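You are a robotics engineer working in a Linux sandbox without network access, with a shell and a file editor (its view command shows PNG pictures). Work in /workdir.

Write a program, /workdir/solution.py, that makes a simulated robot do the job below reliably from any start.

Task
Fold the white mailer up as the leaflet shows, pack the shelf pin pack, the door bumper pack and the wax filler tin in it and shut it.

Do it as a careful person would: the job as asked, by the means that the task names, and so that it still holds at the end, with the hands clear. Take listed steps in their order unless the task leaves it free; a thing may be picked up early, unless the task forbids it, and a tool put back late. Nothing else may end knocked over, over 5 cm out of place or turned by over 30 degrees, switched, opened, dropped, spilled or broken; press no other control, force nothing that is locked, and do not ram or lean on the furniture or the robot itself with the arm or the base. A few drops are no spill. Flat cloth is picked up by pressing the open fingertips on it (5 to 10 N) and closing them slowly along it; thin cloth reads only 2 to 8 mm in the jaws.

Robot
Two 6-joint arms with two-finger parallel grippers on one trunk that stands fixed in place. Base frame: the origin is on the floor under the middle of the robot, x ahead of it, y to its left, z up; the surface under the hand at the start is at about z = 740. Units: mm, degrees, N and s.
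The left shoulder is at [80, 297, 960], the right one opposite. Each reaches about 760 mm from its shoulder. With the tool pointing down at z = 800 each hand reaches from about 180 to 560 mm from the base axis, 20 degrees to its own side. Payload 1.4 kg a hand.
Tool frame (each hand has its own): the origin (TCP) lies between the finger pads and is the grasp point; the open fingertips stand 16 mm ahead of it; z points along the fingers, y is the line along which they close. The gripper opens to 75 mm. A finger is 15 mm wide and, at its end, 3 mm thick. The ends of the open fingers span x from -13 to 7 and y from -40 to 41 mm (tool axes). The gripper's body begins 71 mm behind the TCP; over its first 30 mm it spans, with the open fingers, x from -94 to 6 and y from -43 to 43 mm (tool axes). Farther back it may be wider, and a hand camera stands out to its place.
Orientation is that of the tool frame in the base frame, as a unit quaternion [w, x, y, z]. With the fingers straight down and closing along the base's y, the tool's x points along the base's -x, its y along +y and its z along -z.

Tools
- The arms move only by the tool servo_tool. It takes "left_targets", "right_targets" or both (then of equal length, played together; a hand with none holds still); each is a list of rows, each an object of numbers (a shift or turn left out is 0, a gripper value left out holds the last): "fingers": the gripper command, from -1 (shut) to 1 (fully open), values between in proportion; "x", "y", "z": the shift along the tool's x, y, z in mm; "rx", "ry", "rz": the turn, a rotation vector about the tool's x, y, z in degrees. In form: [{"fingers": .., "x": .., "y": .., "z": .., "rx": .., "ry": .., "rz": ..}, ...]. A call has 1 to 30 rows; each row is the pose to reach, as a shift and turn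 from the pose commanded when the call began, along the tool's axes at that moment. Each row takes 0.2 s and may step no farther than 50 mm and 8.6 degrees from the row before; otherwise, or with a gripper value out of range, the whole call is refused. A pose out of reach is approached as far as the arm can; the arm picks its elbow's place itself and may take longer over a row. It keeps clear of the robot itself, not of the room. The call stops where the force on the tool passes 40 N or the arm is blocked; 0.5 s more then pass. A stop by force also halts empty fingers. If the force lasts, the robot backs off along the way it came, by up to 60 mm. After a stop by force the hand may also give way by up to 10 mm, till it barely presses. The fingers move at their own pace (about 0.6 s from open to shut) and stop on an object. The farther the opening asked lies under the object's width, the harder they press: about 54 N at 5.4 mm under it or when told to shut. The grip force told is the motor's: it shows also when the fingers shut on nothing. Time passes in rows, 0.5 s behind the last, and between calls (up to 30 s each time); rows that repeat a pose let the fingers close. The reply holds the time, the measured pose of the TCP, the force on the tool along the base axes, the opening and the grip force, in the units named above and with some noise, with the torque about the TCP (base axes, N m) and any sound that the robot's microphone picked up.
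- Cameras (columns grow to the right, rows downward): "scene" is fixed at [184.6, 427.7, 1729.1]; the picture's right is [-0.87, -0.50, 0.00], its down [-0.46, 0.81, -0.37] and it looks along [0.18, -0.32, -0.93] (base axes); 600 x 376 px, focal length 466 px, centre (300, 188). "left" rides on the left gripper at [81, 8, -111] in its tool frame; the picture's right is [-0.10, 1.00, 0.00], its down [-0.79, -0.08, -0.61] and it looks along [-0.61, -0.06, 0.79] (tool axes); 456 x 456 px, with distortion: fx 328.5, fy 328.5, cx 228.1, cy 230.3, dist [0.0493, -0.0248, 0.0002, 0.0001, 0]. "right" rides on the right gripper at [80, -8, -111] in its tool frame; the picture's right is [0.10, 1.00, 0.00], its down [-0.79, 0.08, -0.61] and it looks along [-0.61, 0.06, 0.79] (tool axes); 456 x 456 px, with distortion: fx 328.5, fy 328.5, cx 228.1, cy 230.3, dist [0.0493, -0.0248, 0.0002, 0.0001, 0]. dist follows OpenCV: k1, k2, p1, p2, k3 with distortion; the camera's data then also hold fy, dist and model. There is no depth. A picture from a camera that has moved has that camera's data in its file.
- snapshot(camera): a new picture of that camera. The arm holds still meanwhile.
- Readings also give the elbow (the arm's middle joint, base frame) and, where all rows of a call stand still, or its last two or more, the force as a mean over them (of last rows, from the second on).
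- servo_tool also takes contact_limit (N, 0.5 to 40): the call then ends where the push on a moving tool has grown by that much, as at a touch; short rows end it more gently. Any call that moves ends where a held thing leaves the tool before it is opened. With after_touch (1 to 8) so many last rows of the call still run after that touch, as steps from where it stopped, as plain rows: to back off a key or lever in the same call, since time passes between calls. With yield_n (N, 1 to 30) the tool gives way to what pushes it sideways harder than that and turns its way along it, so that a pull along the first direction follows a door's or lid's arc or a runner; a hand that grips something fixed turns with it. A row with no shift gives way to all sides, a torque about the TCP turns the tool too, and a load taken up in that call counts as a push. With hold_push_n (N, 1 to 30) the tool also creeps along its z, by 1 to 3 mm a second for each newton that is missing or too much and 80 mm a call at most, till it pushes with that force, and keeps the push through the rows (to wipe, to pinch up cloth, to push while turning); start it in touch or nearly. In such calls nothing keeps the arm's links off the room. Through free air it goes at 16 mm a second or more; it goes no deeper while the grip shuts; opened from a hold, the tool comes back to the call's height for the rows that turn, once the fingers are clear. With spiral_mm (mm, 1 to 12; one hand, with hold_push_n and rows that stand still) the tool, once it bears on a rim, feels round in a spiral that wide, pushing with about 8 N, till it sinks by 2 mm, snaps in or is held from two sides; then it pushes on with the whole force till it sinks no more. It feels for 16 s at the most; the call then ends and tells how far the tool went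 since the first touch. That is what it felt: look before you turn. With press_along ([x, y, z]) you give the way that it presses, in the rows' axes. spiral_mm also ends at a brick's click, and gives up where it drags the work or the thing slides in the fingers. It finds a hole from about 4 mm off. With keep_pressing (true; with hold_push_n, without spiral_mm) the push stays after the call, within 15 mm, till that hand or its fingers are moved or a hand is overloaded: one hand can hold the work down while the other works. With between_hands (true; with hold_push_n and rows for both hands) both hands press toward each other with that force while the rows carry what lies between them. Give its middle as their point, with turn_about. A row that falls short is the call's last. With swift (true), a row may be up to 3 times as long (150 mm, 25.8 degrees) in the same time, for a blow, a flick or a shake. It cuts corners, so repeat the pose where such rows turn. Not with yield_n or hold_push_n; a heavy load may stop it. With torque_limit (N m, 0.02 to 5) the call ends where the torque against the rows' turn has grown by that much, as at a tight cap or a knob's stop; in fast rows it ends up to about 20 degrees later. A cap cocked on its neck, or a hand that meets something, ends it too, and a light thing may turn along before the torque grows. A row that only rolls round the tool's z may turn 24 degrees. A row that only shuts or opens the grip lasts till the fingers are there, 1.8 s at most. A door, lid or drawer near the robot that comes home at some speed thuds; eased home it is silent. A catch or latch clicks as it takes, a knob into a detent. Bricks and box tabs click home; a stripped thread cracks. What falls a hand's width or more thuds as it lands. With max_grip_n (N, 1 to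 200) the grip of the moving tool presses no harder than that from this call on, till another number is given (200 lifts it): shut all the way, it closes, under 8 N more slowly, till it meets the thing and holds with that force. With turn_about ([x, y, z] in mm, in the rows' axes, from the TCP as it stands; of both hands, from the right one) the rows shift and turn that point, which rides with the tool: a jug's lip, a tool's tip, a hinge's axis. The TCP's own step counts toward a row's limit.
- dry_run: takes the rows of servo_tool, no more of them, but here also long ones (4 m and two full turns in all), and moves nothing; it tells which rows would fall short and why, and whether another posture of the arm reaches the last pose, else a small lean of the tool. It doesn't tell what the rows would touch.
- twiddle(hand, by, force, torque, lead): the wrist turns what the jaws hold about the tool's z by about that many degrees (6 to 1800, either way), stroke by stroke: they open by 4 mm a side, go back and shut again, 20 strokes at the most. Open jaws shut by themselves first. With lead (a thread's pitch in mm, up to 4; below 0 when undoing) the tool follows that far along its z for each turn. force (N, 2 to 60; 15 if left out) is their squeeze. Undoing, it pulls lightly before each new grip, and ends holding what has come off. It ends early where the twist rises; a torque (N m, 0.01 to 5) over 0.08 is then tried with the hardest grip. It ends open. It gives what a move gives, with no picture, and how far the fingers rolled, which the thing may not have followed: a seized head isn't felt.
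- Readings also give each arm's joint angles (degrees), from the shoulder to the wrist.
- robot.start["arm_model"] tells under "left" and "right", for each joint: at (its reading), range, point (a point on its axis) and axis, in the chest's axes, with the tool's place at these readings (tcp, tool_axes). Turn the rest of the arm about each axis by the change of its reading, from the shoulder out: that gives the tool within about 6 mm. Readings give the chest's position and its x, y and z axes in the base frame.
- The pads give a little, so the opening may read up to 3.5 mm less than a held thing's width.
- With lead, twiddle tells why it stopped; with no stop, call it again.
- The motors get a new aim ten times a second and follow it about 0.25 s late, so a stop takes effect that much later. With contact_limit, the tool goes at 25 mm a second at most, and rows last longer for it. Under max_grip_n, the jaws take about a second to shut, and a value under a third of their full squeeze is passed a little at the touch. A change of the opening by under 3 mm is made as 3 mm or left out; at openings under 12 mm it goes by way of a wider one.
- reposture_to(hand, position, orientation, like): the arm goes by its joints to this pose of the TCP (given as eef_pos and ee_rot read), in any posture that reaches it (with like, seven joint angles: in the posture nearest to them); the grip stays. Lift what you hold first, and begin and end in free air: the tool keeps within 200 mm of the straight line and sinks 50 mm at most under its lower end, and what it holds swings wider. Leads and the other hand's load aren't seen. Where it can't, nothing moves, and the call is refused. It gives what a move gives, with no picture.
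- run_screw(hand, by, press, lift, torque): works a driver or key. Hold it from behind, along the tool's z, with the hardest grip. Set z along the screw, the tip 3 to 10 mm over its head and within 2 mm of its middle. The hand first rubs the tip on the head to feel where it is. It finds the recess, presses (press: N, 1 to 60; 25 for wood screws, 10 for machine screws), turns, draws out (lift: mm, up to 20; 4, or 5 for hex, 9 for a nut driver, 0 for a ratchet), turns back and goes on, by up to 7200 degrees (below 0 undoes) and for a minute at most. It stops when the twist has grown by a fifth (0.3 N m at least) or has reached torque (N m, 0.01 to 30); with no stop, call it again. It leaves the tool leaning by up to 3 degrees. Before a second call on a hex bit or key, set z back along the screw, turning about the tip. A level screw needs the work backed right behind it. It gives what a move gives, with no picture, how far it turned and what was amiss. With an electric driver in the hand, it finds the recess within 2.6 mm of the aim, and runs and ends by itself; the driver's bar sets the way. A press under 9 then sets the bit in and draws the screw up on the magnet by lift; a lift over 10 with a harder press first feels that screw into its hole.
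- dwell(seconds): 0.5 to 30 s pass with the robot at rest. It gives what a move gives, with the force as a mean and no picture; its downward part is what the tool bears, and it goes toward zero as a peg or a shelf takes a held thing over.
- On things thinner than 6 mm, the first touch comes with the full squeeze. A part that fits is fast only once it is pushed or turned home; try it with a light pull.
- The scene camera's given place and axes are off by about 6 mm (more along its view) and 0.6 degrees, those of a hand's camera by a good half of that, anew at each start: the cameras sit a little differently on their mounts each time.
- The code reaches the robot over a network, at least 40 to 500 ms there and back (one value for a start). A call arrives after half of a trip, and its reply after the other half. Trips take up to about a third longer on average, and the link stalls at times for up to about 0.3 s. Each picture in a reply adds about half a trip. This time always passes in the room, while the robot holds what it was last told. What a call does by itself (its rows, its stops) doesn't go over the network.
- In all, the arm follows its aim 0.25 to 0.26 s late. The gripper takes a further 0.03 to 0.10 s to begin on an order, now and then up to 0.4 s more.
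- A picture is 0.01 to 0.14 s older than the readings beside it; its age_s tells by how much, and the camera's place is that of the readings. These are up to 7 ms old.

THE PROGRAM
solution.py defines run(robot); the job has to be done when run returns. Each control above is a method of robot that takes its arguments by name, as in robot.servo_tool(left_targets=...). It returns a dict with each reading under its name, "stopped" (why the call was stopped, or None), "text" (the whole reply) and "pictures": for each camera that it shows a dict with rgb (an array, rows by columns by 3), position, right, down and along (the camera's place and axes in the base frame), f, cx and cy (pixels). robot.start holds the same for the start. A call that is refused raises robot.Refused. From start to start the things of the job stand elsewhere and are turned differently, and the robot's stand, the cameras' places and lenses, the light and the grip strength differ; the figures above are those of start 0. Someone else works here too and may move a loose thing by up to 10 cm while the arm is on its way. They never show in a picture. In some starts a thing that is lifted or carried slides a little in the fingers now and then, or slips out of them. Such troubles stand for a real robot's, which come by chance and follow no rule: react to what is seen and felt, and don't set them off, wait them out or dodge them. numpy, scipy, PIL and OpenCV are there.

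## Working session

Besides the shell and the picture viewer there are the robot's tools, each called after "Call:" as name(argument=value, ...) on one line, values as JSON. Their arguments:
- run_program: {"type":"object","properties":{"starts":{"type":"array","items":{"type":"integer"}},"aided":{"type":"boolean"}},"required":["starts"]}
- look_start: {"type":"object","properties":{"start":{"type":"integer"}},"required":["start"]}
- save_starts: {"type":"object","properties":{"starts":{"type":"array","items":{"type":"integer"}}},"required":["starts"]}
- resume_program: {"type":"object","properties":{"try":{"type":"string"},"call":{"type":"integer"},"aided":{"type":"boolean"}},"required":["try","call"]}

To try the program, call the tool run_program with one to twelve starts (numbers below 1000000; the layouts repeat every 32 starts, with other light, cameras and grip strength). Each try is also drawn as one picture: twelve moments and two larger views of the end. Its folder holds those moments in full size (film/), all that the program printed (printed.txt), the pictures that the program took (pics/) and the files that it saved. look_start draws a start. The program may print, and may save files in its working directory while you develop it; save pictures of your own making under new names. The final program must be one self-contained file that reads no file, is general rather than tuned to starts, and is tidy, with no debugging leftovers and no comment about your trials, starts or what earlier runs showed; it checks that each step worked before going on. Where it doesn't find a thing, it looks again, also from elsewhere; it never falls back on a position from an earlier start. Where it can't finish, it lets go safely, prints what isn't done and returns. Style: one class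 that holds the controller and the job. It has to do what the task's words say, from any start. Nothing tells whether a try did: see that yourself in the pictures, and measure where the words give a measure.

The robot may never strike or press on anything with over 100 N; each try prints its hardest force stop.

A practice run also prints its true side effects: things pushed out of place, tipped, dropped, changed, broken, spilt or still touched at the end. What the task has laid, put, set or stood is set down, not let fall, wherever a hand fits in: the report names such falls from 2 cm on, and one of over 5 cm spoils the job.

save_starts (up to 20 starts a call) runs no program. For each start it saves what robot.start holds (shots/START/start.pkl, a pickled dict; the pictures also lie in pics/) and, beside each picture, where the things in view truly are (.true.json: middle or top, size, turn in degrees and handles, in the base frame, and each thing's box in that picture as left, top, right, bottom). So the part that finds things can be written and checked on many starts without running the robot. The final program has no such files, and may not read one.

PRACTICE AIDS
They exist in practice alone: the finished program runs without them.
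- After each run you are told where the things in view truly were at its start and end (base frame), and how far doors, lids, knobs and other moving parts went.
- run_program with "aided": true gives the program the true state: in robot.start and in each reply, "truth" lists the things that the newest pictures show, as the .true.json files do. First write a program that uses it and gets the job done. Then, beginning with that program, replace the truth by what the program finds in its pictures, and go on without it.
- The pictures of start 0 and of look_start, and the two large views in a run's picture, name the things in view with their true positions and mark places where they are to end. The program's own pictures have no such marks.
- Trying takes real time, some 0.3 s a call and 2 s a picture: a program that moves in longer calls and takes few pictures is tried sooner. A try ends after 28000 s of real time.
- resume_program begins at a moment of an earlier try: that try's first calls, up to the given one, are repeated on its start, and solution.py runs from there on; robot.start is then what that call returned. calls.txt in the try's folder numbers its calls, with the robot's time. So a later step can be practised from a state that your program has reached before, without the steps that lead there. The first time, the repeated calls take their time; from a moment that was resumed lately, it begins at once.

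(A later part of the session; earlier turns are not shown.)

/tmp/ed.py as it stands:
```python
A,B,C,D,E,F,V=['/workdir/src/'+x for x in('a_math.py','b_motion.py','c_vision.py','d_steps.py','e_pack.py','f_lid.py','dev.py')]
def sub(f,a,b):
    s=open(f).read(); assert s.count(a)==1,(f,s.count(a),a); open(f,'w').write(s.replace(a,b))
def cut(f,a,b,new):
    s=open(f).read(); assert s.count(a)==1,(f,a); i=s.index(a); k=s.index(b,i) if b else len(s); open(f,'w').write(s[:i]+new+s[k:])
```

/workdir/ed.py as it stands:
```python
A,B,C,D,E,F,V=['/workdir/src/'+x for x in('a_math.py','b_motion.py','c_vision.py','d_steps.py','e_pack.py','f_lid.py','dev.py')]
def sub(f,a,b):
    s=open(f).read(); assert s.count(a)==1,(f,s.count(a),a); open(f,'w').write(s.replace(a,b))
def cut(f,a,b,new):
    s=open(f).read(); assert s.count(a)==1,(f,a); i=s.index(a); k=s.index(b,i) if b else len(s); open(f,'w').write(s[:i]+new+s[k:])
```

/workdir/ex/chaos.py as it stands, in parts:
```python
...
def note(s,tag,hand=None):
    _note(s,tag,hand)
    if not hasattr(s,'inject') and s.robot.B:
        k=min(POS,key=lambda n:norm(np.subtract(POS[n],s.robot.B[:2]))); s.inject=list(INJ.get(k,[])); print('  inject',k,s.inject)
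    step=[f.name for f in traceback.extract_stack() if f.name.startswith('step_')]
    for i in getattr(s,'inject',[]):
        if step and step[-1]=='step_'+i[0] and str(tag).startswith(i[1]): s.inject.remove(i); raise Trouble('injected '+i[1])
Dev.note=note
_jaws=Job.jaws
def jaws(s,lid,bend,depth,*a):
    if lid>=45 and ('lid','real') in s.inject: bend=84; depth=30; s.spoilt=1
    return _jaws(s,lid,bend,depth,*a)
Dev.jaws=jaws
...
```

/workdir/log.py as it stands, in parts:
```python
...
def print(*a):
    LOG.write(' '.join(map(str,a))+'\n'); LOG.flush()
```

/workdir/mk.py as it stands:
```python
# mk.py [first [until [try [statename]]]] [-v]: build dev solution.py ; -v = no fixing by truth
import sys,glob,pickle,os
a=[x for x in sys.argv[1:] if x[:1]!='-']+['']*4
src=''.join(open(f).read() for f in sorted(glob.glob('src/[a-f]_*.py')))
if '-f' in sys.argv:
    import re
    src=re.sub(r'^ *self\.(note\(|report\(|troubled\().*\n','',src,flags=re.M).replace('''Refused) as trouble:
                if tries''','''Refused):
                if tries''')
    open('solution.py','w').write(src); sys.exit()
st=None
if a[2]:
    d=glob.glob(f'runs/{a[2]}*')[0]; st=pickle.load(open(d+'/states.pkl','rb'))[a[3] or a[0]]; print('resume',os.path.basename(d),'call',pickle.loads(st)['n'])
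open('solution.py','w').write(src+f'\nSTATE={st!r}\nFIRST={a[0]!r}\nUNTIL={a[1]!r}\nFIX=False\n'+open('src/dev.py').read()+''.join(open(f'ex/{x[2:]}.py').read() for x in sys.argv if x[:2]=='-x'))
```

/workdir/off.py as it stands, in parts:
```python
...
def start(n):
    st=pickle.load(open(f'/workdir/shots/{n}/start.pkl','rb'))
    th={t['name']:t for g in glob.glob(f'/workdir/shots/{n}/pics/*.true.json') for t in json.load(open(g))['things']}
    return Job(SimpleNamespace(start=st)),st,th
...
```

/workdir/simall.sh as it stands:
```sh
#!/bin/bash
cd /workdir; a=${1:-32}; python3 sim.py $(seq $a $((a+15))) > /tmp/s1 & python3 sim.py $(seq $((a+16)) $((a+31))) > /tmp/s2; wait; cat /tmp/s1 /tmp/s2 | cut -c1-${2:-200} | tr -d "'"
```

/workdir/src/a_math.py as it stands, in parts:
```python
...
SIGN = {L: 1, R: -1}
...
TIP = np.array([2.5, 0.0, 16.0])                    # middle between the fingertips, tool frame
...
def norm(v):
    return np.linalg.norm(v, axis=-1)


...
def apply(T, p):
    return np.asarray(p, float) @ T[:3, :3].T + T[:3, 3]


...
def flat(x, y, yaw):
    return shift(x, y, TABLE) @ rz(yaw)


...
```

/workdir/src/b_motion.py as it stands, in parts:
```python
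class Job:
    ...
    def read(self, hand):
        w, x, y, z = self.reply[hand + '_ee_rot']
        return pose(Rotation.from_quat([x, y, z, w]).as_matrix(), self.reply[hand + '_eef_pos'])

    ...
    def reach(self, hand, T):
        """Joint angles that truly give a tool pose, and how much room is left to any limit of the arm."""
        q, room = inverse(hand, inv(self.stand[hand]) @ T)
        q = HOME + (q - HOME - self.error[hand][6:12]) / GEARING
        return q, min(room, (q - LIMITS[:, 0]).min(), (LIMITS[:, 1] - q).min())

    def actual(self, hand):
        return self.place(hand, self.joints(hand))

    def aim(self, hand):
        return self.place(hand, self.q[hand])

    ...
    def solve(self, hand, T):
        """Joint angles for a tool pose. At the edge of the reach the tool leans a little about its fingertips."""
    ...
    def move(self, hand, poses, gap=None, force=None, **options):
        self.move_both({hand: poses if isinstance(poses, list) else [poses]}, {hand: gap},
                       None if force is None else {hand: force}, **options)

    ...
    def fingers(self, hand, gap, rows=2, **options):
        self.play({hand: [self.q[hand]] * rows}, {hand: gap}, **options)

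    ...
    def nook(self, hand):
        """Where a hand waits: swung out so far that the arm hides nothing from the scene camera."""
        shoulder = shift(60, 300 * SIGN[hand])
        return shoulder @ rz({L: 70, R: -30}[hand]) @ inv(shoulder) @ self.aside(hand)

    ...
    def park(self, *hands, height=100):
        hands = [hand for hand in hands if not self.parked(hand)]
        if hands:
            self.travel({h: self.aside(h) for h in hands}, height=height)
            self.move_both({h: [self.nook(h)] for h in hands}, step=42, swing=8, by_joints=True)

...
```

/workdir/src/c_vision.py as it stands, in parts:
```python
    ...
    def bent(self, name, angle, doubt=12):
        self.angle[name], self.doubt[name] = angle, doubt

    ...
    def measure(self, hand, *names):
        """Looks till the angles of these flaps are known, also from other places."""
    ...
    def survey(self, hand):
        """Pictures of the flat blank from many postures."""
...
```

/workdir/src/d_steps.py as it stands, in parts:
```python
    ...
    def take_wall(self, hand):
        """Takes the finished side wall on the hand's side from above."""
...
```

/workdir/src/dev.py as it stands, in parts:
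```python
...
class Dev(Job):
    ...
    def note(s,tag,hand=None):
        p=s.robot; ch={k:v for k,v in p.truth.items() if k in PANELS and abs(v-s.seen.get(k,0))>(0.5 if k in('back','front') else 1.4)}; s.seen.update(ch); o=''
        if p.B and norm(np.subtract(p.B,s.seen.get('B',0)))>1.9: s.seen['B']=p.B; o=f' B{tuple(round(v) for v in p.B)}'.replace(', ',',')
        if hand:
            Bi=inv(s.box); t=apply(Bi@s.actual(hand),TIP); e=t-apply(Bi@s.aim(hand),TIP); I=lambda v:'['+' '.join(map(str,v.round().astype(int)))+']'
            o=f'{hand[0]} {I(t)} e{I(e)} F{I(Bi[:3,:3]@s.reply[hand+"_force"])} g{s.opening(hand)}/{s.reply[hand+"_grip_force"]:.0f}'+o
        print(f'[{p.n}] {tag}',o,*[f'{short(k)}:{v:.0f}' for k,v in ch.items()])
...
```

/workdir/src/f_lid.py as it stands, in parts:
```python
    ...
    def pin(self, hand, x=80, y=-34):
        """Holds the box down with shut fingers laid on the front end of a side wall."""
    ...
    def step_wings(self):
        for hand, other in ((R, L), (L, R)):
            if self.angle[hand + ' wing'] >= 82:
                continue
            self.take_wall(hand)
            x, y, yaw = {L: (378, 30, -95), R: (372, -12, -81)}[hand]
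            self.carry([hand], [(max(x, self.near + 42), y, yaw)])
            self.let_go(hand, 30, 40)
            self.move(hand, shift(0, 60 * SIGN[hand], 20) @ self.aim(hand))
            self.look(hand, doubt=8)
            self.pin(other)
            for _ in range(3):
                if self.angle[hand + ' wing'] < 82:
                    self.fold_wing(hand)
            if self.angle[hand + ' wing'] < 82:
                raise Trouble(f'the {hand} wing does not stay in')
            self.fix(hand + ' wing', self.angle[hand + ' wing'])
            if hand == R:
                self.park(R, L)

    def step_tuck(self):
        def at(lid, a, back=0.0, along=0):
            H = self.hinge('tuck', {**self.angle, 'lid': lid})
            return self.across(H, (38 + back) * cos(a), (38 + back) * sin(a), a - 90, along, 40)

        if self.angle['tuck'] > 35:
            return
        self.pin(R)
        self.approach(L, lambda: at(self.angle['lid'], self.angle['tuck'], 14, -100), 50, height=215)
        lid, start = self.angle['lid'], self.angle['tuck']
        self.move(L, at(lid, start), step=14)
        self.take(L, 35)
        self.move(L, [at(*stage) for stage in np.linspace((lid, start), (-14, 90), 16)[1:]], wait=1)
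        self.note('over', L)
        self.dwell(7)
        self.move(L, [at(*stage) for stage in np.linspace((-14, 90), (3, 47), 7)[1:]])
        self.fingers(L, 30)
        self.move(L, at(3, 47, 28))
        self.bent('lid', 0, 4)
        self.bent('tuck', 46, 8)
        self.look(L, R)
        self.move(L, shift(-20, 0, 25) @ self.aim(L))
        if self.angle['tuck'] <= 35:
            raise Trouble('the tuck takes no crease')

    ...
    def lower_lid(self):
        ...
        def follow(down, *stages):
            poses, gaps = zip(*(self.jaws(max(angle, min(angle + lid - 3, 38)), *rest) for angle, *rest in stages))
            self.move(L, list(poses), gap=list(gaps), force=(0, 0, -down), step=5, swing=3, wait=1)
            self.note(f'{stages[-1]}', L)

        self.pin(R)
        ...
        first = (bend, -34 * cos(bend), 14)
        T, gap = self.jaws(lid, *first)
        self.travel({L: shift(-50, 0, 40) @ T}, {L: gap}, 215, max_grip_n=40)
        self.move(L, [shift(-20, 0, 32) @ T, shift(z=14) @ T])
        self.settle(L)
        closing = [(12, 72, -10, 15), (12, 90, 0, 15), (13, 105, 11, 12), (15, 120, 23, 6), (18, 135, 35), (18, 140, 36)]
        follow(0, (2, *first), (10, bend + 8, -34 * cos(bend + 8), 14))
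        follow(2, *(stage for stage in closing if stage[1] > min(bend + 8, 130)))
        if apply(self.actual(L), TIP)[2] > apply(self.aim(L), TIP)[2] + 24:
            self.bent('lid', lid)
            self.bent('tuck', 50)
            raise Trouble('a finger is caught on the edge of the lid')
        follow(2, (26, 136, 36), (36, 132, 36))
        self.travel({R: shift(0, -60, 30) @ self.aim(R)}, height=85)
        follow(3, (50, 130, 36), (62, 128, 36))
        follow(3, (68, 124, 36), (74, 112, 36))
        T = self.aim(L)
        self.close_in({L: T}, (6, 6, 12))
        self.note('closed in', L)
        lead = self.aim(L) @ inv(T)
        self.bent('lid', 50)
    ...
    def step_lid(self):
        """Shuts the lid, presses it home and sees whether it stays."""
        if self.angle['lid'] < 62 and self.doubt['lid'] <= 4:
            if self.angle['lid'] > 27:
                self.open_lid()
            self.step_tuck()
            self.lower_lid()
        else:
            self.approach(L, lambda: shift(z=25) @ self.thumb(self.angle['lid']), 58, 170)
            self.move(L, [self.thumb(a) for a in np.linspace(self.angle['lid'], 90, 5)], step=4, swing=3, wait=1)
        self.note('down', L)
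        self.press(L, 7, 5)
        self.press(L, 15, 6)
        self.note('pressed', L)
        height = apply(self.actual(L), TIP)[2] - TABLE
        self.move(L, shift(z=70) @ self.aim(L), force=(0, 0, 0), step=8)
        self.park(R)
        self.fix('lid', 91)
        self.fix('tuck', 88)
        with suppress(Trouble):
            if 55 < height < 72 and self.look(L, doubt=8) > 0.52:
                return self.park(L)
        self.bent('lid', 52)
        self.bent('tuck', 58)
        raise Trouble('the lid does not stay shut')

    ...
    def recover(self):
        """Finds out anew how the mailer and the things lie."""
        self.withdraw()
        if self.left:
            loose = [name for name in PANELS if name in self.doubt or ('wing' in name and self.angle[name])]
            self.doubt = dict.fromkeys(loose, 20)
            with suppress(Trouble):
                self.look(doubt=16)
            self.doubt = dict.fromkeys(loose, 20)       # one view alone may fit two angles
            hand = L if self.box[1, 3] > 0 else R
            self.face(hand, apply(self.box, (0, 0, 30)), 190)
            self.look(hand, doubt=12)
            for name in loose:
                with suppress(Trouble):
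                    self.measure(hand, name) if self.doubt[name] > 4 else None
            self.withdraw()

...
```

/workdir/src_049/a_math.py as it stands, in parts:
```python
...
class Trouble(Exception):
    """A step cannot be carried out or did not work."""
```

View /workdir/v/a.png

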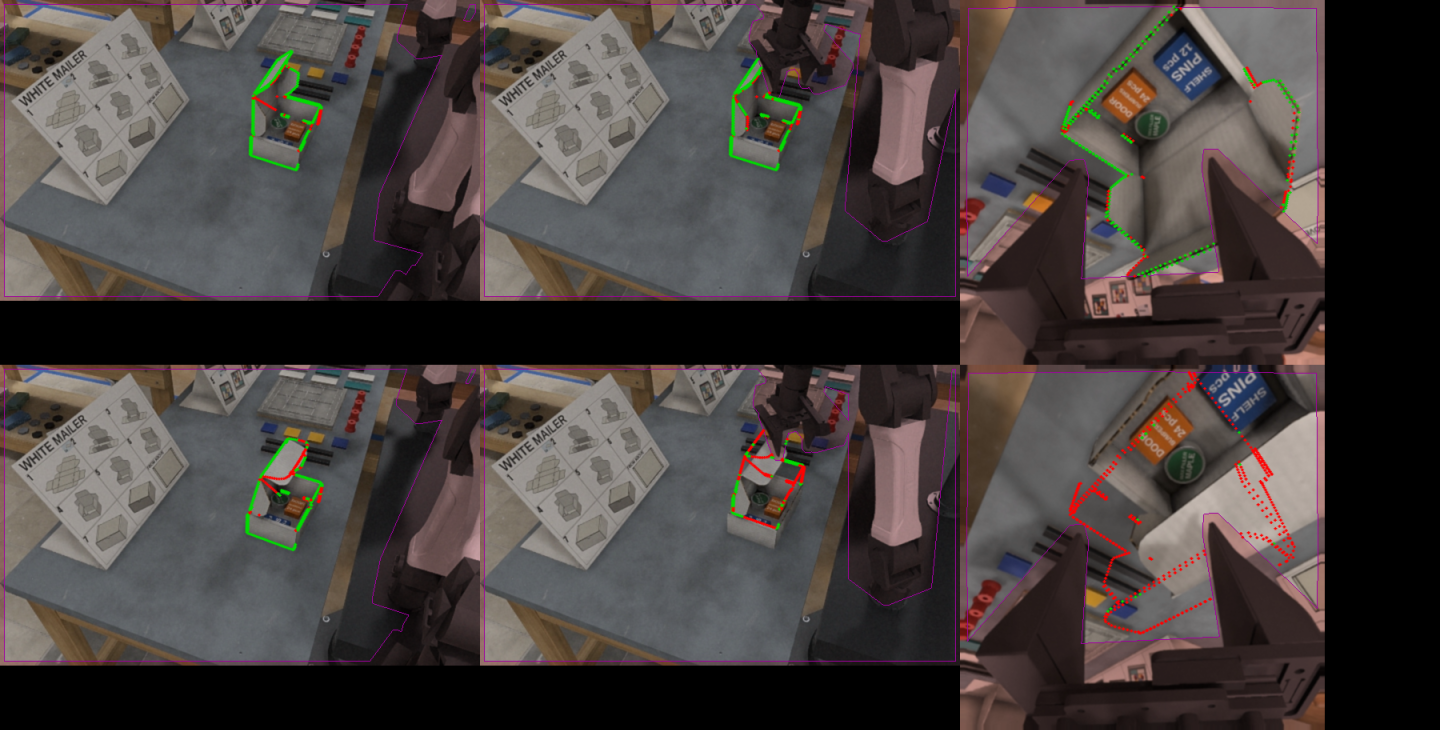

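```bash
cd /workdir; python3 - <<'E'
from ed import *
sub(F,"""            for name in loose:
                with suppress(Trouble):
                    self.measure(hand, name) if self.doubt[name] > 4 else None
""","""            with suppress(Trouble):
                self.measure(hand, *loose)
""")
sub(F,"""                continue
            self.take_wall(hand)""","""                continue
            self.park(other)
            self.take_wall(hand)""")
sub(F,"""        if self.angle['tuck'] > 35:
            return
        self.pin(R)""","""        self.step_wings()
        if self.angle['tuck'] > 35:
            return
        self.pin(R)""")
sub(F,"""            self.move(L, list(poses), gap=list(gaps), force=(0, 0, -down), step=5, swing=3, wait=1)
            self.note(f'{stages[-1]}', L)
""","""            self.bent('lid', max(lid, 0.6 * stages[-1][0] - 8))       # where they spring to if let go
            self.bent('tuck', max(bend, 0.6 * stages[-1][1] - 16))
            self.move(L, list(poses), gap=list(gaps), force=(0, 0, -down), step=5, swing=3, wait=1)
            self.note(f'{stages[-1]}', L)
            if norm((self.actual(L) - self.aim(L))[:3, 3]) > 28:
                raise Trouble('the lid does not follow the hand')
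""")
sub(F,"""        if apply(self.actual(L), TIP)[2] > apply(self.aim(L), TIP)[2] + 24:
            self.bent('lid', lid)
            self.bent('tuck', 50)
            raise Trouble('a finger is caught on the edge of the lid')
""","")
E
sed -n '/def lower_lid/,/def step_lid/p' src/f_lid.py; grep -h "\] (" runs/05[5-8]*/log.txt runs/06[0-3]*/log.txt | python3 -c "
import sys,re,numpy as np,collections
D=collections.defaultdict(list)
for l in sys.stdin:
    m=re.search(r'\] \((\d+),.* e\[([^\]]*)\]',l)
    if m: D[m[1]].append(np.linalg.norm(np.array(m[2].split(),float)))
for k,v in D.items(): print(k,len(v),np.sort(v)[-6:].round())"
```

```text
    def lower_lid(self):
        """Clamps the tuck under the lid between the fingers and leads it down behind the front wall."""
        def follow(down, *stages):
            poses, gaps = zip(*(self.jaws(max(angle, min(angle + lid - 3, 38)), *rest) for angle, *rest in stages))
            self.bent('lid', max(lid, 0.6 * stages[-1][0] - 8))       # where they spring to if let go
            self.bent('tuck', max(bend, 0.6 * stages[-1][1] - 16))
            self.move(L, list(poses), gap=list(gaps), force=(0, 0, -down), step=5, swing=3, wait=1)
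            self.note(f'{stages[-1]}', L)
            if norm((self.actual(L) - self.aim(L))[:3, 3]) > 28:
                raise Trouble('the lid does not follow the hand')

        self.pin(R)
        lid, bend = self.angle['lid'], self.angle['tuck']
        first = (bend, -34 * cos(bend), 14)
        T, gap = self.jaws(lid, *first)
        self.travel({L: shift(-50, 0, 40) @ T}, {L: gap}, 215, max_grip_n=40)
        self.move(L, [shift(-20, 0, 32) @ T, shift(z=14) @ T])
        self.settle(L)
        closing = [(12, 72, -10, 15), (12, 90, 0, 15), (13, 105, 11, 12), (15, 120, 23, 6), (18, 135, 35), (18, 140, 36)]
        follow(0, (2, *first), (10, bend + 8, -34 * cos(bend + 8), 14))
        follow(2, *(stage for stage in closing if stage[1] > min(bend + 8, 130)))
        follow(2, (26, 136, 36), (36, 132, 36))
        self.travel({R: shift(0, -60, 30) @ self.aim(R)}, height=85)
        follow(3, (50, 130, 36), (62, 128, 36))
        follow(3, (68, 124, 36), (74, 112, 36))
        T = self.aim(L)
        self.close_in({L: T}, (6, 6, 12))
        self.note('closed in', L)
        lead = self.aim(L) @ inv(T)
        self.bent('lid', 50)
        self.bent('tuck', 76)
        self.move(L, [lead @ self.thumb(75, 25, 48), lead @ self.thumb(76, 10)], gap=[48, 58], step=4, swing=3, wait=1)
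        self.note('released', L)
        self.move(L, [lead @ self.thumb(82), lead @ self.thumb(90)], step=4, swing=3, wait=1)

    def step_lid(self):
10 48 [ 9.  9.  9. 10. 10. 12.]
18 48 [15. 16. 17. 17. 18. 52.]
36 46 [17. 17. 18. 18. 21. 30.]
62 42 [10. 10. 11. 12. 15. 52.]
74 42 [11. 12. 13. 13. 13. 70.]
```

```bash
cd /workdir; python3 - <<'E'
from ed import *
sub(F,"if self.angle['lid'] < 62 and self.doubt['lid'] <= 4:","if self.angle['lid'] < (62 if self.doubt['lid'] <= 4 else 45):")
s=open('ex/chaos.py').read()
s=s.replace("""        if step and step[-1]=='step_'+i[0] and str(tag).startswith(i[1]): s.inject.remove(i); raise Trouble('injected '+i[1])""",
"""        if step and step[-1]=='step_'+i[0] and str(tag).startswith(i[1]):
            s.inject.remove(i)
            if len(i)>2 and i[2]>1: s.inject.append((i[0],i[1],i[2]-1)); break
            raise Trouble('injected '+i[1])
    if ('right_side','click') in getattr(s,'inject',[]) and step and step[-1]=='step_right_side' and isinstance(tag,int) and 'click' in s.heard: s.inject.remove(('right_side','click')); raise Trouble('injected click')
    if ('left_side','click') in getattr(s,'inject',[]) and step and step[-1]=='step_left_side' and isinstance(tag,int) and 'click' in s.heard: s.inject.remove(('left_side','click')); raise Trouble('injected click')""")
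s=s[:s.index('INJ={')]+'''_free=Job.free
def free(s,hand):
    if hand==L and ('x','knock') in getattr(s,'inject',[]) and s.angle['left wing']>80: s.inject.remove(('x','knock')); s.fingers(L,75)
    _free(s,hand)
Dev.free=free
INJ={16:[('right_side','jaws')],
17:[('right_side','rolled')],
18:[('right_side','click'),('left_side','raised',2)],
19:[('left_side','click')],
20:[('left_side','gripped',3),('lid','(36')],
21:[('left_side','rolled')],
22:[('right_side','13')],
23:[('lid','real')],
24:[('front','pinched'),('wings','over')],
25:[('front_ears','over')],
5:[],
6:[('tuck','over'),('x','knock')]}
'''
open('ex/chaos.py','w').write(s)
E
python3 mk.py; ./simall.sh 32 2>&1 | tail -5; grep -v "SLLLLLL*RRRRRR* True" /tmp/t71.out | cut -c1-130; wc -l /tmp/t71.out
```

```text
   lid          panel -1 (lower_lid:1835 l tuck body);
#62 ok 928 y 170 draws 0 fetch []
   lid          panel -1 (lower_lid:1835 l tuck body);
#63 ok 957 y 205 draws 0 fetch [(door, 525, -124)]
   lid          panel -1 (lower_lid:1835 l tuck body);
_start65 SLLLLLLRRRR True L [-0.3  0.4  0.4  1.6 -1.5  0.1] R [ 0.5  0.5  0.2 -2.4  0.8 -1.5] odd 1.5 5s
_start88 SLLLLLRRrRRRR True L [-0.1  0.   0.7 -1.5  0.5 -2.2] R [ 0.1  0.6  0.9  2.3 -1.6  0.7] odd 1.8 7s
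start151 SLLLLRRRRRRR True L [ 0.4  0.   0.7 -2.2  0.6 -1.3] R [0.2 0.2 0.  0.2 0.5 4.2] odd 1.7 5s
start160 SLLLLLLLRRRrRRR True L [-0.3 -0.2  0.7 -0.9 -1.6 -0.9] R [-0.9  0.9  0.   3.4 -3.8  1.2] odd 1.8 7s
start184 SLLLLLLLRrRRRRR True L [ 0.   0.1  0.1 -1.   0.4 -2.1] R [ 0.2  0.6  0.7  2.5 -1.7  0.7] odd 1.9 6s
start192 SLLLLLLLRRRrRRR True L [-0.8 -0.2  0.8 -0.9 -1.7 -0.7] R [-0.3  0.9  0.1  3.5 -3.8  1.1] odd 1.9 9s
72 /tmp/t71.out
```

```bash
cd /workdir; cat sim.py | head -60; cat simall.sh; ./simall.sh 32 2>&1 | grep -c " ok "
```

```text
# kinematic dry run of solution.py: reach, arm/bench clearance, hand body vs table and panels.  sim.py [layouts...]
import sys,pickle,numpy as np,cv2,json,glob
src=open('solution.py').read().replace("LOG=open('log.txt','w')","LOG=open('/tmp/simlog%d.txt','w')"%__import__('os').getpid()).replace("'states.pkl','wb'","'/dev/null','wb'").replace("'rec.pkl','wb'","'/dev/null','wb'")
G={}; exec(src,G); globals().update({k:v for k,v in G.items() if k not in('print','run') and k[0]!='_'})
BODY=np.array([[x,y,z] for x in(-94,-70,-44,-20,6) for y in(-43,-20,0,20,43) for z in(-71,-101)]+[[-44+32*cos(a),32*sin(a),z] for a in range(0,360,45) for z in(-125,-150,-185)],float)
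CAMB=np.array([[81+x,y,-111+z] for x in(-21,21) for y in(-21,0,21) for z in(-18,12)],float)
def fingers(g): return np.array([[x,s*(g/2+t),z] for s in(1,-1) for z,xs,th in((16,(-2,6),2),(-9,(-14,6),7),(-40,(-34,-14,6),14),(-65,(-52,-22,6),20)) for x in xs for t in(0,th)],float)
def stack():
    f=sys._getframe(1); names=[]
    while f: names.append((f.f_code.co_name,f.f_lineno)); f=f.f_back
    return names
class Fake:
    Refused=KeyError
    def __init__(s,st,B,items):
        s.items=items; s.held=None; s.lastgap=0; s.pushed=False
        s.start=dict(st); s.t=0; s.job=None; s.B0=B; s.rep={}; s.n=0; s.pics=0
    def reply(s):
        r=dict(s.start); r['time_s']=s.t; r['stopped']=None; s.n+=1; j=s.job; who=[n for n,l in stack()]
        for h,T in s.T.items():
            T=forward(h,j.q[h]); q=Rotation.from_matrix(T[:3,:3]).as_quat()
            r[h+'_grip_force']=0; r[h+'_eef_pos']=T[:3,3]; r[h+'_ee_rot']=[q[3],*q[:3]]; r[h+'_finger_gap']=max(j.gap[h],8.6 if {'take_wall','roll_side'}&set(who) else 60 if 'pinch_up' in who else 2.2)
        tip=apply(j.aim(R),TIP)
        if j.gap[R]>0: s.held=None
        elif s.held is None and s.lastgap>0 and 'pick' in who:
            for t in s.items.values():
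                if norm(tip-t['centre'])<16: s.held=t; s.rel=inv(j.aim(R))@flat(*t['centre'][:2],t['yaw']); s.w=t['size'][0]-1 if s.lastgap>0 else 0
        if s.held and not s.w and not norm(j.force[R]) and s.pushed: s.held=None
        s.lastgap=j.gap[R]; s.pushed=norm(j.force[R])>0
        if s.held:
            r['right_finger_gap']=s.w; x,y,a=unflat(j.aim(R)@s.rel); s.held['centre']=[x,y,749] if s.w else [*tip[:2],749]; s.held['yaw']=a if s.w else s.held['yaw']
        if s.job.force[L][2]<-25 or s.job.force[R][2]<-25: r['heard']='click, click'
        return r
    def worst(s,k,v,w=''):
        names=stack(); step=[n for n,l in names if n.startswith('step_')]; sub=[f'{n}:{l}' for n,l in names if n not in('worst','check','servo_tool','call','stream','play','move','move_both','travel','hook','approach','solve2','between','<listcomp>')][0]
        d=s.rep.setdefault(step[0] if step else '-',{})
        if v<d.get(k,(1e9,))[0]: d[k]=(v,sub,w)
    def check(s,Q,gaps,transit):
        j=s.job; q=dict(j.q); n=len(next(iter(Q.values())))
        PF={k:inv(j.panel(k)) for k in PANELS}
        for i in range(n):
            q.update({h:Q[h][i] for h in Q}); s.worst('clear',clearance(q))
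            for h in Q:
                T=j.place(h,q[h]); s.worst('room',j.reach(h,T)[1],h[0]+str(np.argmin(np.minimum(q[h]-LIMITS[:,0],LIMITS[:,1]-q[h]))))
                P=apply(T,np.r_[BODY,CAMB+[0,8*SIGN[h],0]]); s.worst('table',P[:,2].min()-TABLE)
                if transit: P=np.r_[P,apply(T,fingers(j.gap[h]))]
                for k,F in PF.items():
                    p=apply(F,P); o=np.array(PANELS[k][2],np.float32); lo,hi=o.min(0),o.max(0)
                    d=np.hypot(norm(np.maximum(np.maximum(lo-p[:,:2],p[:,:2]-hi),0)),p[:,2]); m=d.argmin()
                    if abs(F[2,2])<.99 and d[m]<12: s.worst('panel',np.hypot(min(0,cv2.pointPolygonTest(o,tuple(map(float,p[m,:2])),True)),p[m,2])-1.5,f'{h[0]} {k} '+('body' if m<len(BODY) else 'cam' if m<len(BODY)+len(CAMB) else 'finger'))
    def servo_tool(s,**k):
        for h in s.T:
            T0=s.T[h]
            for w in k.get(h+'_targets',[]):
                T=T0@shift(w['x'],w['y'],w['z'])@turn([w['rx'],w['ry'],w['rz']]); D=inv(s.T[h])@T
                assert norm(D[:3,3])<50 and norm(turn_of(D))<8.6,(s.n,D)
                s.T[h]=T
        s.t+=.8+.2*len(k.get('left_targets',k.get('right_targets'))); return s.reply()
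    def dwell(s,seconds): s.t+=seconds; return s.reply()
play=Job.play; solve=Job.solve
def solve2(j,h,T):
#!/bin/bash
cd /workdir; a=${1:-32}; python3 sim.py $(seq $a $((a+15))) > /tmp/s1 & python3 sim.py $(seq $((a+16)) $((a+31))) > /tmp/s2; wait; cat /tmp/s1 /tmp/s2 | cut -c1-${2:-200} | tr -d "'"
32
```

```bash
cd /workdir; cat > t76.py <<'E'
from off import *
import re
for n in range(32):
    j,st,th=start(n); m=th['white mailer']; j.box=flat(*m['centre'][:2],m['yaw']); o=[]
    for h in SIGN: j.q[h]=j.reach(h,j.nook(h))[0]
    j.travel=lambda goals,**k: [j.q.update({h:j.solve(h,T)}) for h,T in goals.items()]; j.shoot=lambda h:0
    for h in SIGN: o.append(len(j.survey(h))); j.q[h]=j.reach(h,j.nook(h))[0]
    print(n,o,end='; ')
E
python3 t76.py
```

```text
0 [7, 7]; 1 [7, 7]; 2 [7, 7]; 3 [7, 7]; 4 [7, 7]; 5 [7, 7]; 6 [7, 7]; 7 [7, 7]; 8 [7, 7]; 9 [7, 7]; 10 [7, 7]; 11 [7, 7]; 12 [7, 7]; 13 [7, 7]; 14 [7, 7]; 15 [7, 7]; 16 [7, 7]; 17 [7, 7]; 18 [7, 7]; 19 [7, 7]; 20 [7, 7]; 21 [7, 7]; 22 [7, 7]; 23 [7, 7]; 24 [7, 7]; 25 [7, 7]; 26 [7, 7]; 27 [7, 7]; 28 [7, 7]; 29 [7, 7]; 30 [7, 7]; 31 [7, 7]; 
```

```bash
cd /workdir; cp -r src src_067; python3 mk.py -xpos -xchaos; python3 -c "
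import ast; ast.parse(open('solution.py').read())"; head -c 300 ex/pos.py
```

```text
POS={0: (386.0, 249.0), 1: (377.0, 117.0), 2: (385.0, 131.0), 3: (333.0, 212.0), 4: (451.0, 244.0), 5: (416.0, 228.0), 6: (397.0, 219.0), 7: (521.0, 139.0), 8: (546.0, 96.0), 9: (476.0, 113.0), 10: (398.0, 58.0), 11: (381.0, 138.0), 12: (421.0, 178.0), 13: (445.0, 102.0), 14: (416.0, 202.0), 15: (4
```

Call:
run_program(starts=[208,209,210,211,212,213,214,215,216,217,229,230], aided=true)

```text
start 208: the program ran to its end; ended at 1083 s after 591 calls; force stops 0; side effects: none; picture: runs/067_start208/film.png
truly, at the start (base frame, mm): white mailer middle [425.0, 143.0, 741.0], turned -45.0 degrees; shelf pin pack middle [467.0, -141.0, 749.0], turned -37.0 degrees; white mailer inside top [428.0, 145.0, 743.0], turned -45.0 degrees; door bumper pack middle [654.0, -86.0, 748.0], turned 124.0 degrees; wax filler tin middle [633.0, -196.0, 749.0], turned -106.0 degrees; spin cap middle [320.0, -445.0, 755.0], turned 0.0 degrees; spin cap middle [320.0, -511.0, 755.0], turned 0.0 degrees; white mailer left front ear middle [277.0, 160.0, 741.0], turned to 0.0 degrees (shut 90.0, open 0.0); blue square tile middle [335.0, -350.0, 745.0], turned -90.0 degrees; white mailer left outer wall middle [337.0, 232.0, 741.0], turned to 0.0 degrees (shut 90.0, open 0.0); white mailer front wall middle [359.0, 77.0, 741.0], turned to 0.0 degrees (shut 90.0, open 0.0); white mailer left wall top middle [311.0, 257.0, 741.0], turned to 0.0 degrees (shut 90.0, open 0.0); white mailer left inner wall middle [286.0, 282.0, 741.0], turned to -0.0 degrees (shut 90.0, open 0.0); yellow square tile middle [413.0, -350.0, 745.0], turned -90.0 degrees; white mailer left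 back ear middle [408.0, 291.0, 741.0], turned to 0.0 degrees (shut 90.0, open 0.0); white mailer back wall middle [492.0, 209.0, 741.0], turned to -0.0 degrees (shut 90.0, open 0.0)
truly, at the end (base frame, mm): spin cap middle [320.0, -511.0, 755.0], turned 0.0 degrees; spin cap middle [320.0, -445.0, 755.0], turned 0.0 degrees; blue square tile middle [335.0, -350.0, 745.0], turned -90.0 degrees; yellow square tile middle [413.0, -350.0, 745.0], turned -90.0 degrees; teal oblong tile middle [345.0, -735.0, 745.0], turned 0.0 degrees; setting board middle [505.0, -545.0, 766.0], turned -90.0 degrees; yellow square tile middle [491.0, -350.0, 745.0], turned -90.0 degrees; black liner middle [450.0, -280.0, 747.0], turned 0.0 degrees; white oblong tile middle [345.0, -813.0, 745.0], turned 0.0 degrees; black liner middle [450.0, -235.0, 747.0], turned 0.0 degrees; white oblong tile middle [473.0, -735.0, 745.0], turned 0.0 degrees
truly, parts that move: white mailer left front ear turns from 90 (shut) to 0 (open) degrees: 0 at the start, -39.5 to 153.6 on the way, 89.6 at the end; white mailer left outer wall turns from 90 (shut) to 0 (open) degrees: 0 at the start, -0.1 to 90.5 on the way, 89.7 at the end; white mailer front wall turns from 90 (shut) to 0 (open) degrees: 0 at the start, 0 to 151.2 on the way, 89.3 at the end; white mailer left wall top turns from 90 (shut) to 0 (open) degrees: 0 at the start, -0.3 to 81.4 on the way, 77.5 at the end; white mailer left inner wall turns from 90 (shut) to 0 (open) degrees: -0 at the start, -0 to 139.8 on the way, 101.7 at the end; white mailer left back ear turns from 90 (shut) to 0 (open) degrees: 0 at the start, 0 to 153.5 on the way, 89.6 at the end; white mailer back wall turns from 90 (shut) to 0 (open) degrees: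 -0 at the start, -0.4 to 91.8 on the way, 91 at the end; white mailer left lid wing turns from 90 (shut) to 0 (open) degrees: 0 at the start, 0 to 151.4 on the way, 89.9 at the end

start 209: the program ran to its end; ended at 1202 s after 679 calls; force stops 1, the hardest at 43 N; side effects: none; picture: runs/067_start209/film.png
truly, at the start (base frame, mm): white mailer middle [451.0, 139.0, 741.0], turned -70.0 degrees; shelf pin pack middle [515.0, -158.0, 749.0], turned 72.0 degrees; white mailer inside top [454.0, 140.0, 743.0], turned -70.0 degrees; door bumper pack middle [647.0, -22.0, 748.0], turned 115.0 degrees; wax filler tin middle [412.0, -134.0, 749.0], turned 14.0 degrees; white mailer front wall middle [362.0, 107.0, 741.0], turned to 0.0 degrees (shut 90.0, open 0.0); white mailer left front ear middle [324.0, 218.0, 741.0], turned to -0.0 degrees (shut 90.0, open 0.0); spin cap middle [370.0, -495.0, 755.0], turned 0.0 degrees; white mailer right front ear middle [403.0, -3.0, 741.0], turned to -0.0 degrees (shut 90.0, open 0.0); spin cap middle [370.0, -561.0, 755.0], turned 0.0 degrees; blue square tile middle [385.0, -400.0, 745.0], turned -90.0 degrees; white mailer left outer wall middle [408.0, 258.0, 741.0], turned to 0.0 degrees (shut 90.0, open 0.0); white mailer left wall top middle [396.0, 291.0, 741.0], turned to 0.0 degrees (shut 90.0, open 0.0); white mailer right outer wall middle [493.0, 20.0, 741.0], turned to 0.0 degrees (shut 90.0, open 0.0); white mailer left inner wall middle [385.0, 325.0, 741.0], turned to 0.0 degrees (shut 90.0, open 0.0); yellow square tile middle [463.0, -400.0, 745.0], turned -90.0 degrees
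truly, at the end (base frame, mm): spin cap middle [370.0, -495.0, 755.0], turned 0.0 degrees; spin cap middle [370.0, -561.0, 755.0], turned 0.0 degrees; blue square tile middle [385.0, -400.0, 745.0], turned -90.0 degrees; yellow square tile middle [463.0, -400.0, 745.0], turned -90.0 degrees; black liner middle [500.0, -330.0, 747.0], turned 0.0 degrees; teal oblong tile middle [395.0, -785.0, 745.0], turned 0.0 degrees; yellow square tile middle [541.0, -400.0, 745.0], turned -90.0 degrees; setting board middle [555.0, -595.0, 766.0], turned -90.0 degrees; black liner middle [500.0, -285.0, 747.0], turned 0.0 degrees
truly, parts that move: white mailer front wall turns from 90 (shut) to 0 (open) degrees: 0 at the start, 0 to 151 on the way, 89.3 at the end; white mailer left front ear turns from 90 (shut) to 0 (open) degrees: -0 at the start, -38.8 to 153.6 on the way, 89.6 at the end; white mailer right front ear turns from 90 (shut) to 0 (open) degrees: -0 at the start, -38.8 to 153.4 on the way, 89.6 at the end; white mailer left outer wall turns from 90 (shut) to 0 (open) degrees: 0 at the start, -2.4 to 90.5 on the way, 89.7 at the end; white mailer left wall top turns from 90 (shut) to 0 (open) degrees: 0 at the start, -0.5 to 81 on the way, 77.9 at the end; white mailer right outer wall turns from 90 (shut) to 0 (open) degrees: 0 at the start, -4.6 to 90.5 on the way, 89.7 at the end; white mailer left inner wall turns from 90 (shut) to 0 (open) degrees: 0 at the start, 0 to 139.4 on the way, 101.3 at the end; white mailer left back ear turns from 90 (shut) to 0 (open) degrees: 0 at the start, 0 to 153.6 on the way, 89.6 at the end

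start 210: the program ran to its end; ended at 1029 s after 621 calls; force stops 0; side effects: none; picture: runs/067_start210/film.png
truly, at the start (base frame, mm): white mailer middle [444.0, 116.0, 741.0], turned -90.0 degrees; shelf pin pack middle [561.0, -162.0, 749.0], turned 156.0 degrees; white mailer inside top [448.0, 116.0, 743.0], turned -90.0 degrees; door bumper pack middle [611.0, -77.0, 748.0], turned -87.0 degrees; wax filler tin middle [370.0, -177.0, 749.0], turned -148.0 degrees; white mailer front wall middle [351.0, 116.0, 741.0], turned to 0.0 degrees (shut 90.0, open 0.0); white mailer left front ear middle [352.0, 234.0, 741.0], turned to -0.0 degrees (shut 90.0, open 0.0); white mailer right front ear middle [351.0, -1.0, 741.0], turned to -0.0 degrees (shut 90.0, open 0.0); white mailer left outer wall middle [445.0, 242.0, 741.0], turned to 0.0 degrees (shut 90.0, open 0.0); white mailer right outer wall middle [444.0, -10.0, 741.0], turned to 0.0 degrees (shut 90.0, open 0.0); white mailer left wall top middle [445.0, 278.0, 741.0], turned to 0.0 degrees (shut 90.0, open 0.0); white mailer right wall top middle [443.0, -46.0, 741.0], turned to 0.0 degrees (shut 90.0, open 0.0); white mailer back wall middle [539.0, 115.0, 741.0], turned to -0.0 degrees (shut 90.0, open 0.0); white mailer right inner wall middle [443.0, -81.0, 741.0], turned to 0.0 degrees (shut 90.0, open 0.0); white mailer left inner wall middle [446.0, 313.0, 741.0], turned to 0.0 degrees (shut 90.0, open 0.0); white mailer left back ear middle [538.0, 233.0, 741.0], turned to 0.0 degrees (shut 90.0, open 0.0)
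truly, at the end (base frame, mm): spin cap middle [370.0, -511.0, 755.0], turned 0.0 degrees; spin cap middle [370.0, -445.0, 755.0], turned 0.0 degrees; blue square tile middle [385.0, -350.0, 745.0], turned -90.0 degrees; yellow square tile middle [463.0, -350.0, 745.0], turned -90.0 degrees; teal oblong tile middle [395.0, -735.0, 745.0], turned 0.0 degrees; setting board middle [555.0, -545.0, 766.0], turned -90.0 degrees; black liner middle [500.0, -280.0, 747.0], turned 0.0 degrees; white oblong tile middle [395.0, -813.0, 745.0], turned 0.0 degrees; yellow square tile middle [541.0, -350.0, 745.0], turned -90.0 degrees
truly, parts that move: white mailer front wall turns from 90 (shut) to 0 (open) degrees: 0 at the start, 0 to 149.5 on the way, 89.2 at the end; white mailer left front ear turns from 90 (shut) to 0 (open) degrees: -0 at the start, -32.5 to 153.7 on the way, 89.6 at the end; white mailer right front ear turns from 90 (shut) to 0 (open) degrees: -0 at the start, -32.5 to 153.2 on the way, 89.6 at the end; white mailer left outer wall turns from 90 (shut) to 0 (open) degrees: 0 at the start, -0.1 to 90.5 on the way, 89.7 at the end; white mailer right outer wall turns from 90 (shut) to 0 (open) degrees: 0 at the start, -4.9 to 90.5 on the way, 89.7 at the end; white mailer left wall top turns from 90 (shut) to 0 (open) degrees: 0 at the start, -0.4 to 81.8 on the way, 78.6 at the end; white mailer right wall top turns from 90 (shut) to 0 (open) degrees: 0 at the start, -0.3 to 82.5 on the way, 80 at the end; white mailer back wall turns from 90 (shut) to 0 (open) degrees: -0 at the start, -0.4 to 91.8 on the way, 91.2 at the end

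start 211: the program ran to its end; ended at 1175 s after 623 calls; force stops 0; side effects: none; picture: runs/067_start211/film.png
truly, at the start (base frame, mm): white mailer middle [418.0, 91.0, 741.0], turned -116.0 degrees; shelf pin pack middle [673.0, -225.0, 749.0], turned -7.0 degrees; white mailer inside top [422.0, 90.0, 743.0], turned -116.0 degrees; door bumper pack middle [581.0, -214.0, 748.0], turned -43.0 degrees; wax filler tin middle [438.0, -181.0, 749.0], turned -116.0 degrees; white mailer front wall middle [334.0, 133.0, 741.0], turned to 0.0 degrees (shut 90.0, open 0.0); white mailer right front ear middle [283.0, 27.0, 741.0], turned to -0.0 degrees (shut 90.0, open 0.0); white mailer right inner wall middle [332.0, -86.0, 741.0], turned to 0.0 degrees (shut 90.0, open 0.0); white mailer right outer wall middle [363.0, -22.0, 741.0], turned to 0.0 degrees (shut 90.0, open 0.0); white mailer right wall top middle [347.0, -54.0, 741.0], turned to 0.0 degrees (shut 90.0, open 0.0); white mailer left front ear middle [387.0, 238.0, 741.0], turned to -0.0 degrees (shut 90.0, open 0.0); white mailer right back ear middle [450.0, -55.0, 741.0], turned to 0.0 degrees (shut 90.0, open 0.0); black liner middle [500.0, -285.0, 747.0], turned 0.0 degrees; white mailer back wall middle [503.0, 50.0, 741.0], turned to -0.0 degrees (shut 90.0, open 0.0); white mailer left outer wall middle [474.0, 205.0, 741.0], turned to 0.0 degrees (shut 90.0, open 0.0); black liner middle [500.0, -330.0, 747.0], turned 0.0 degrees
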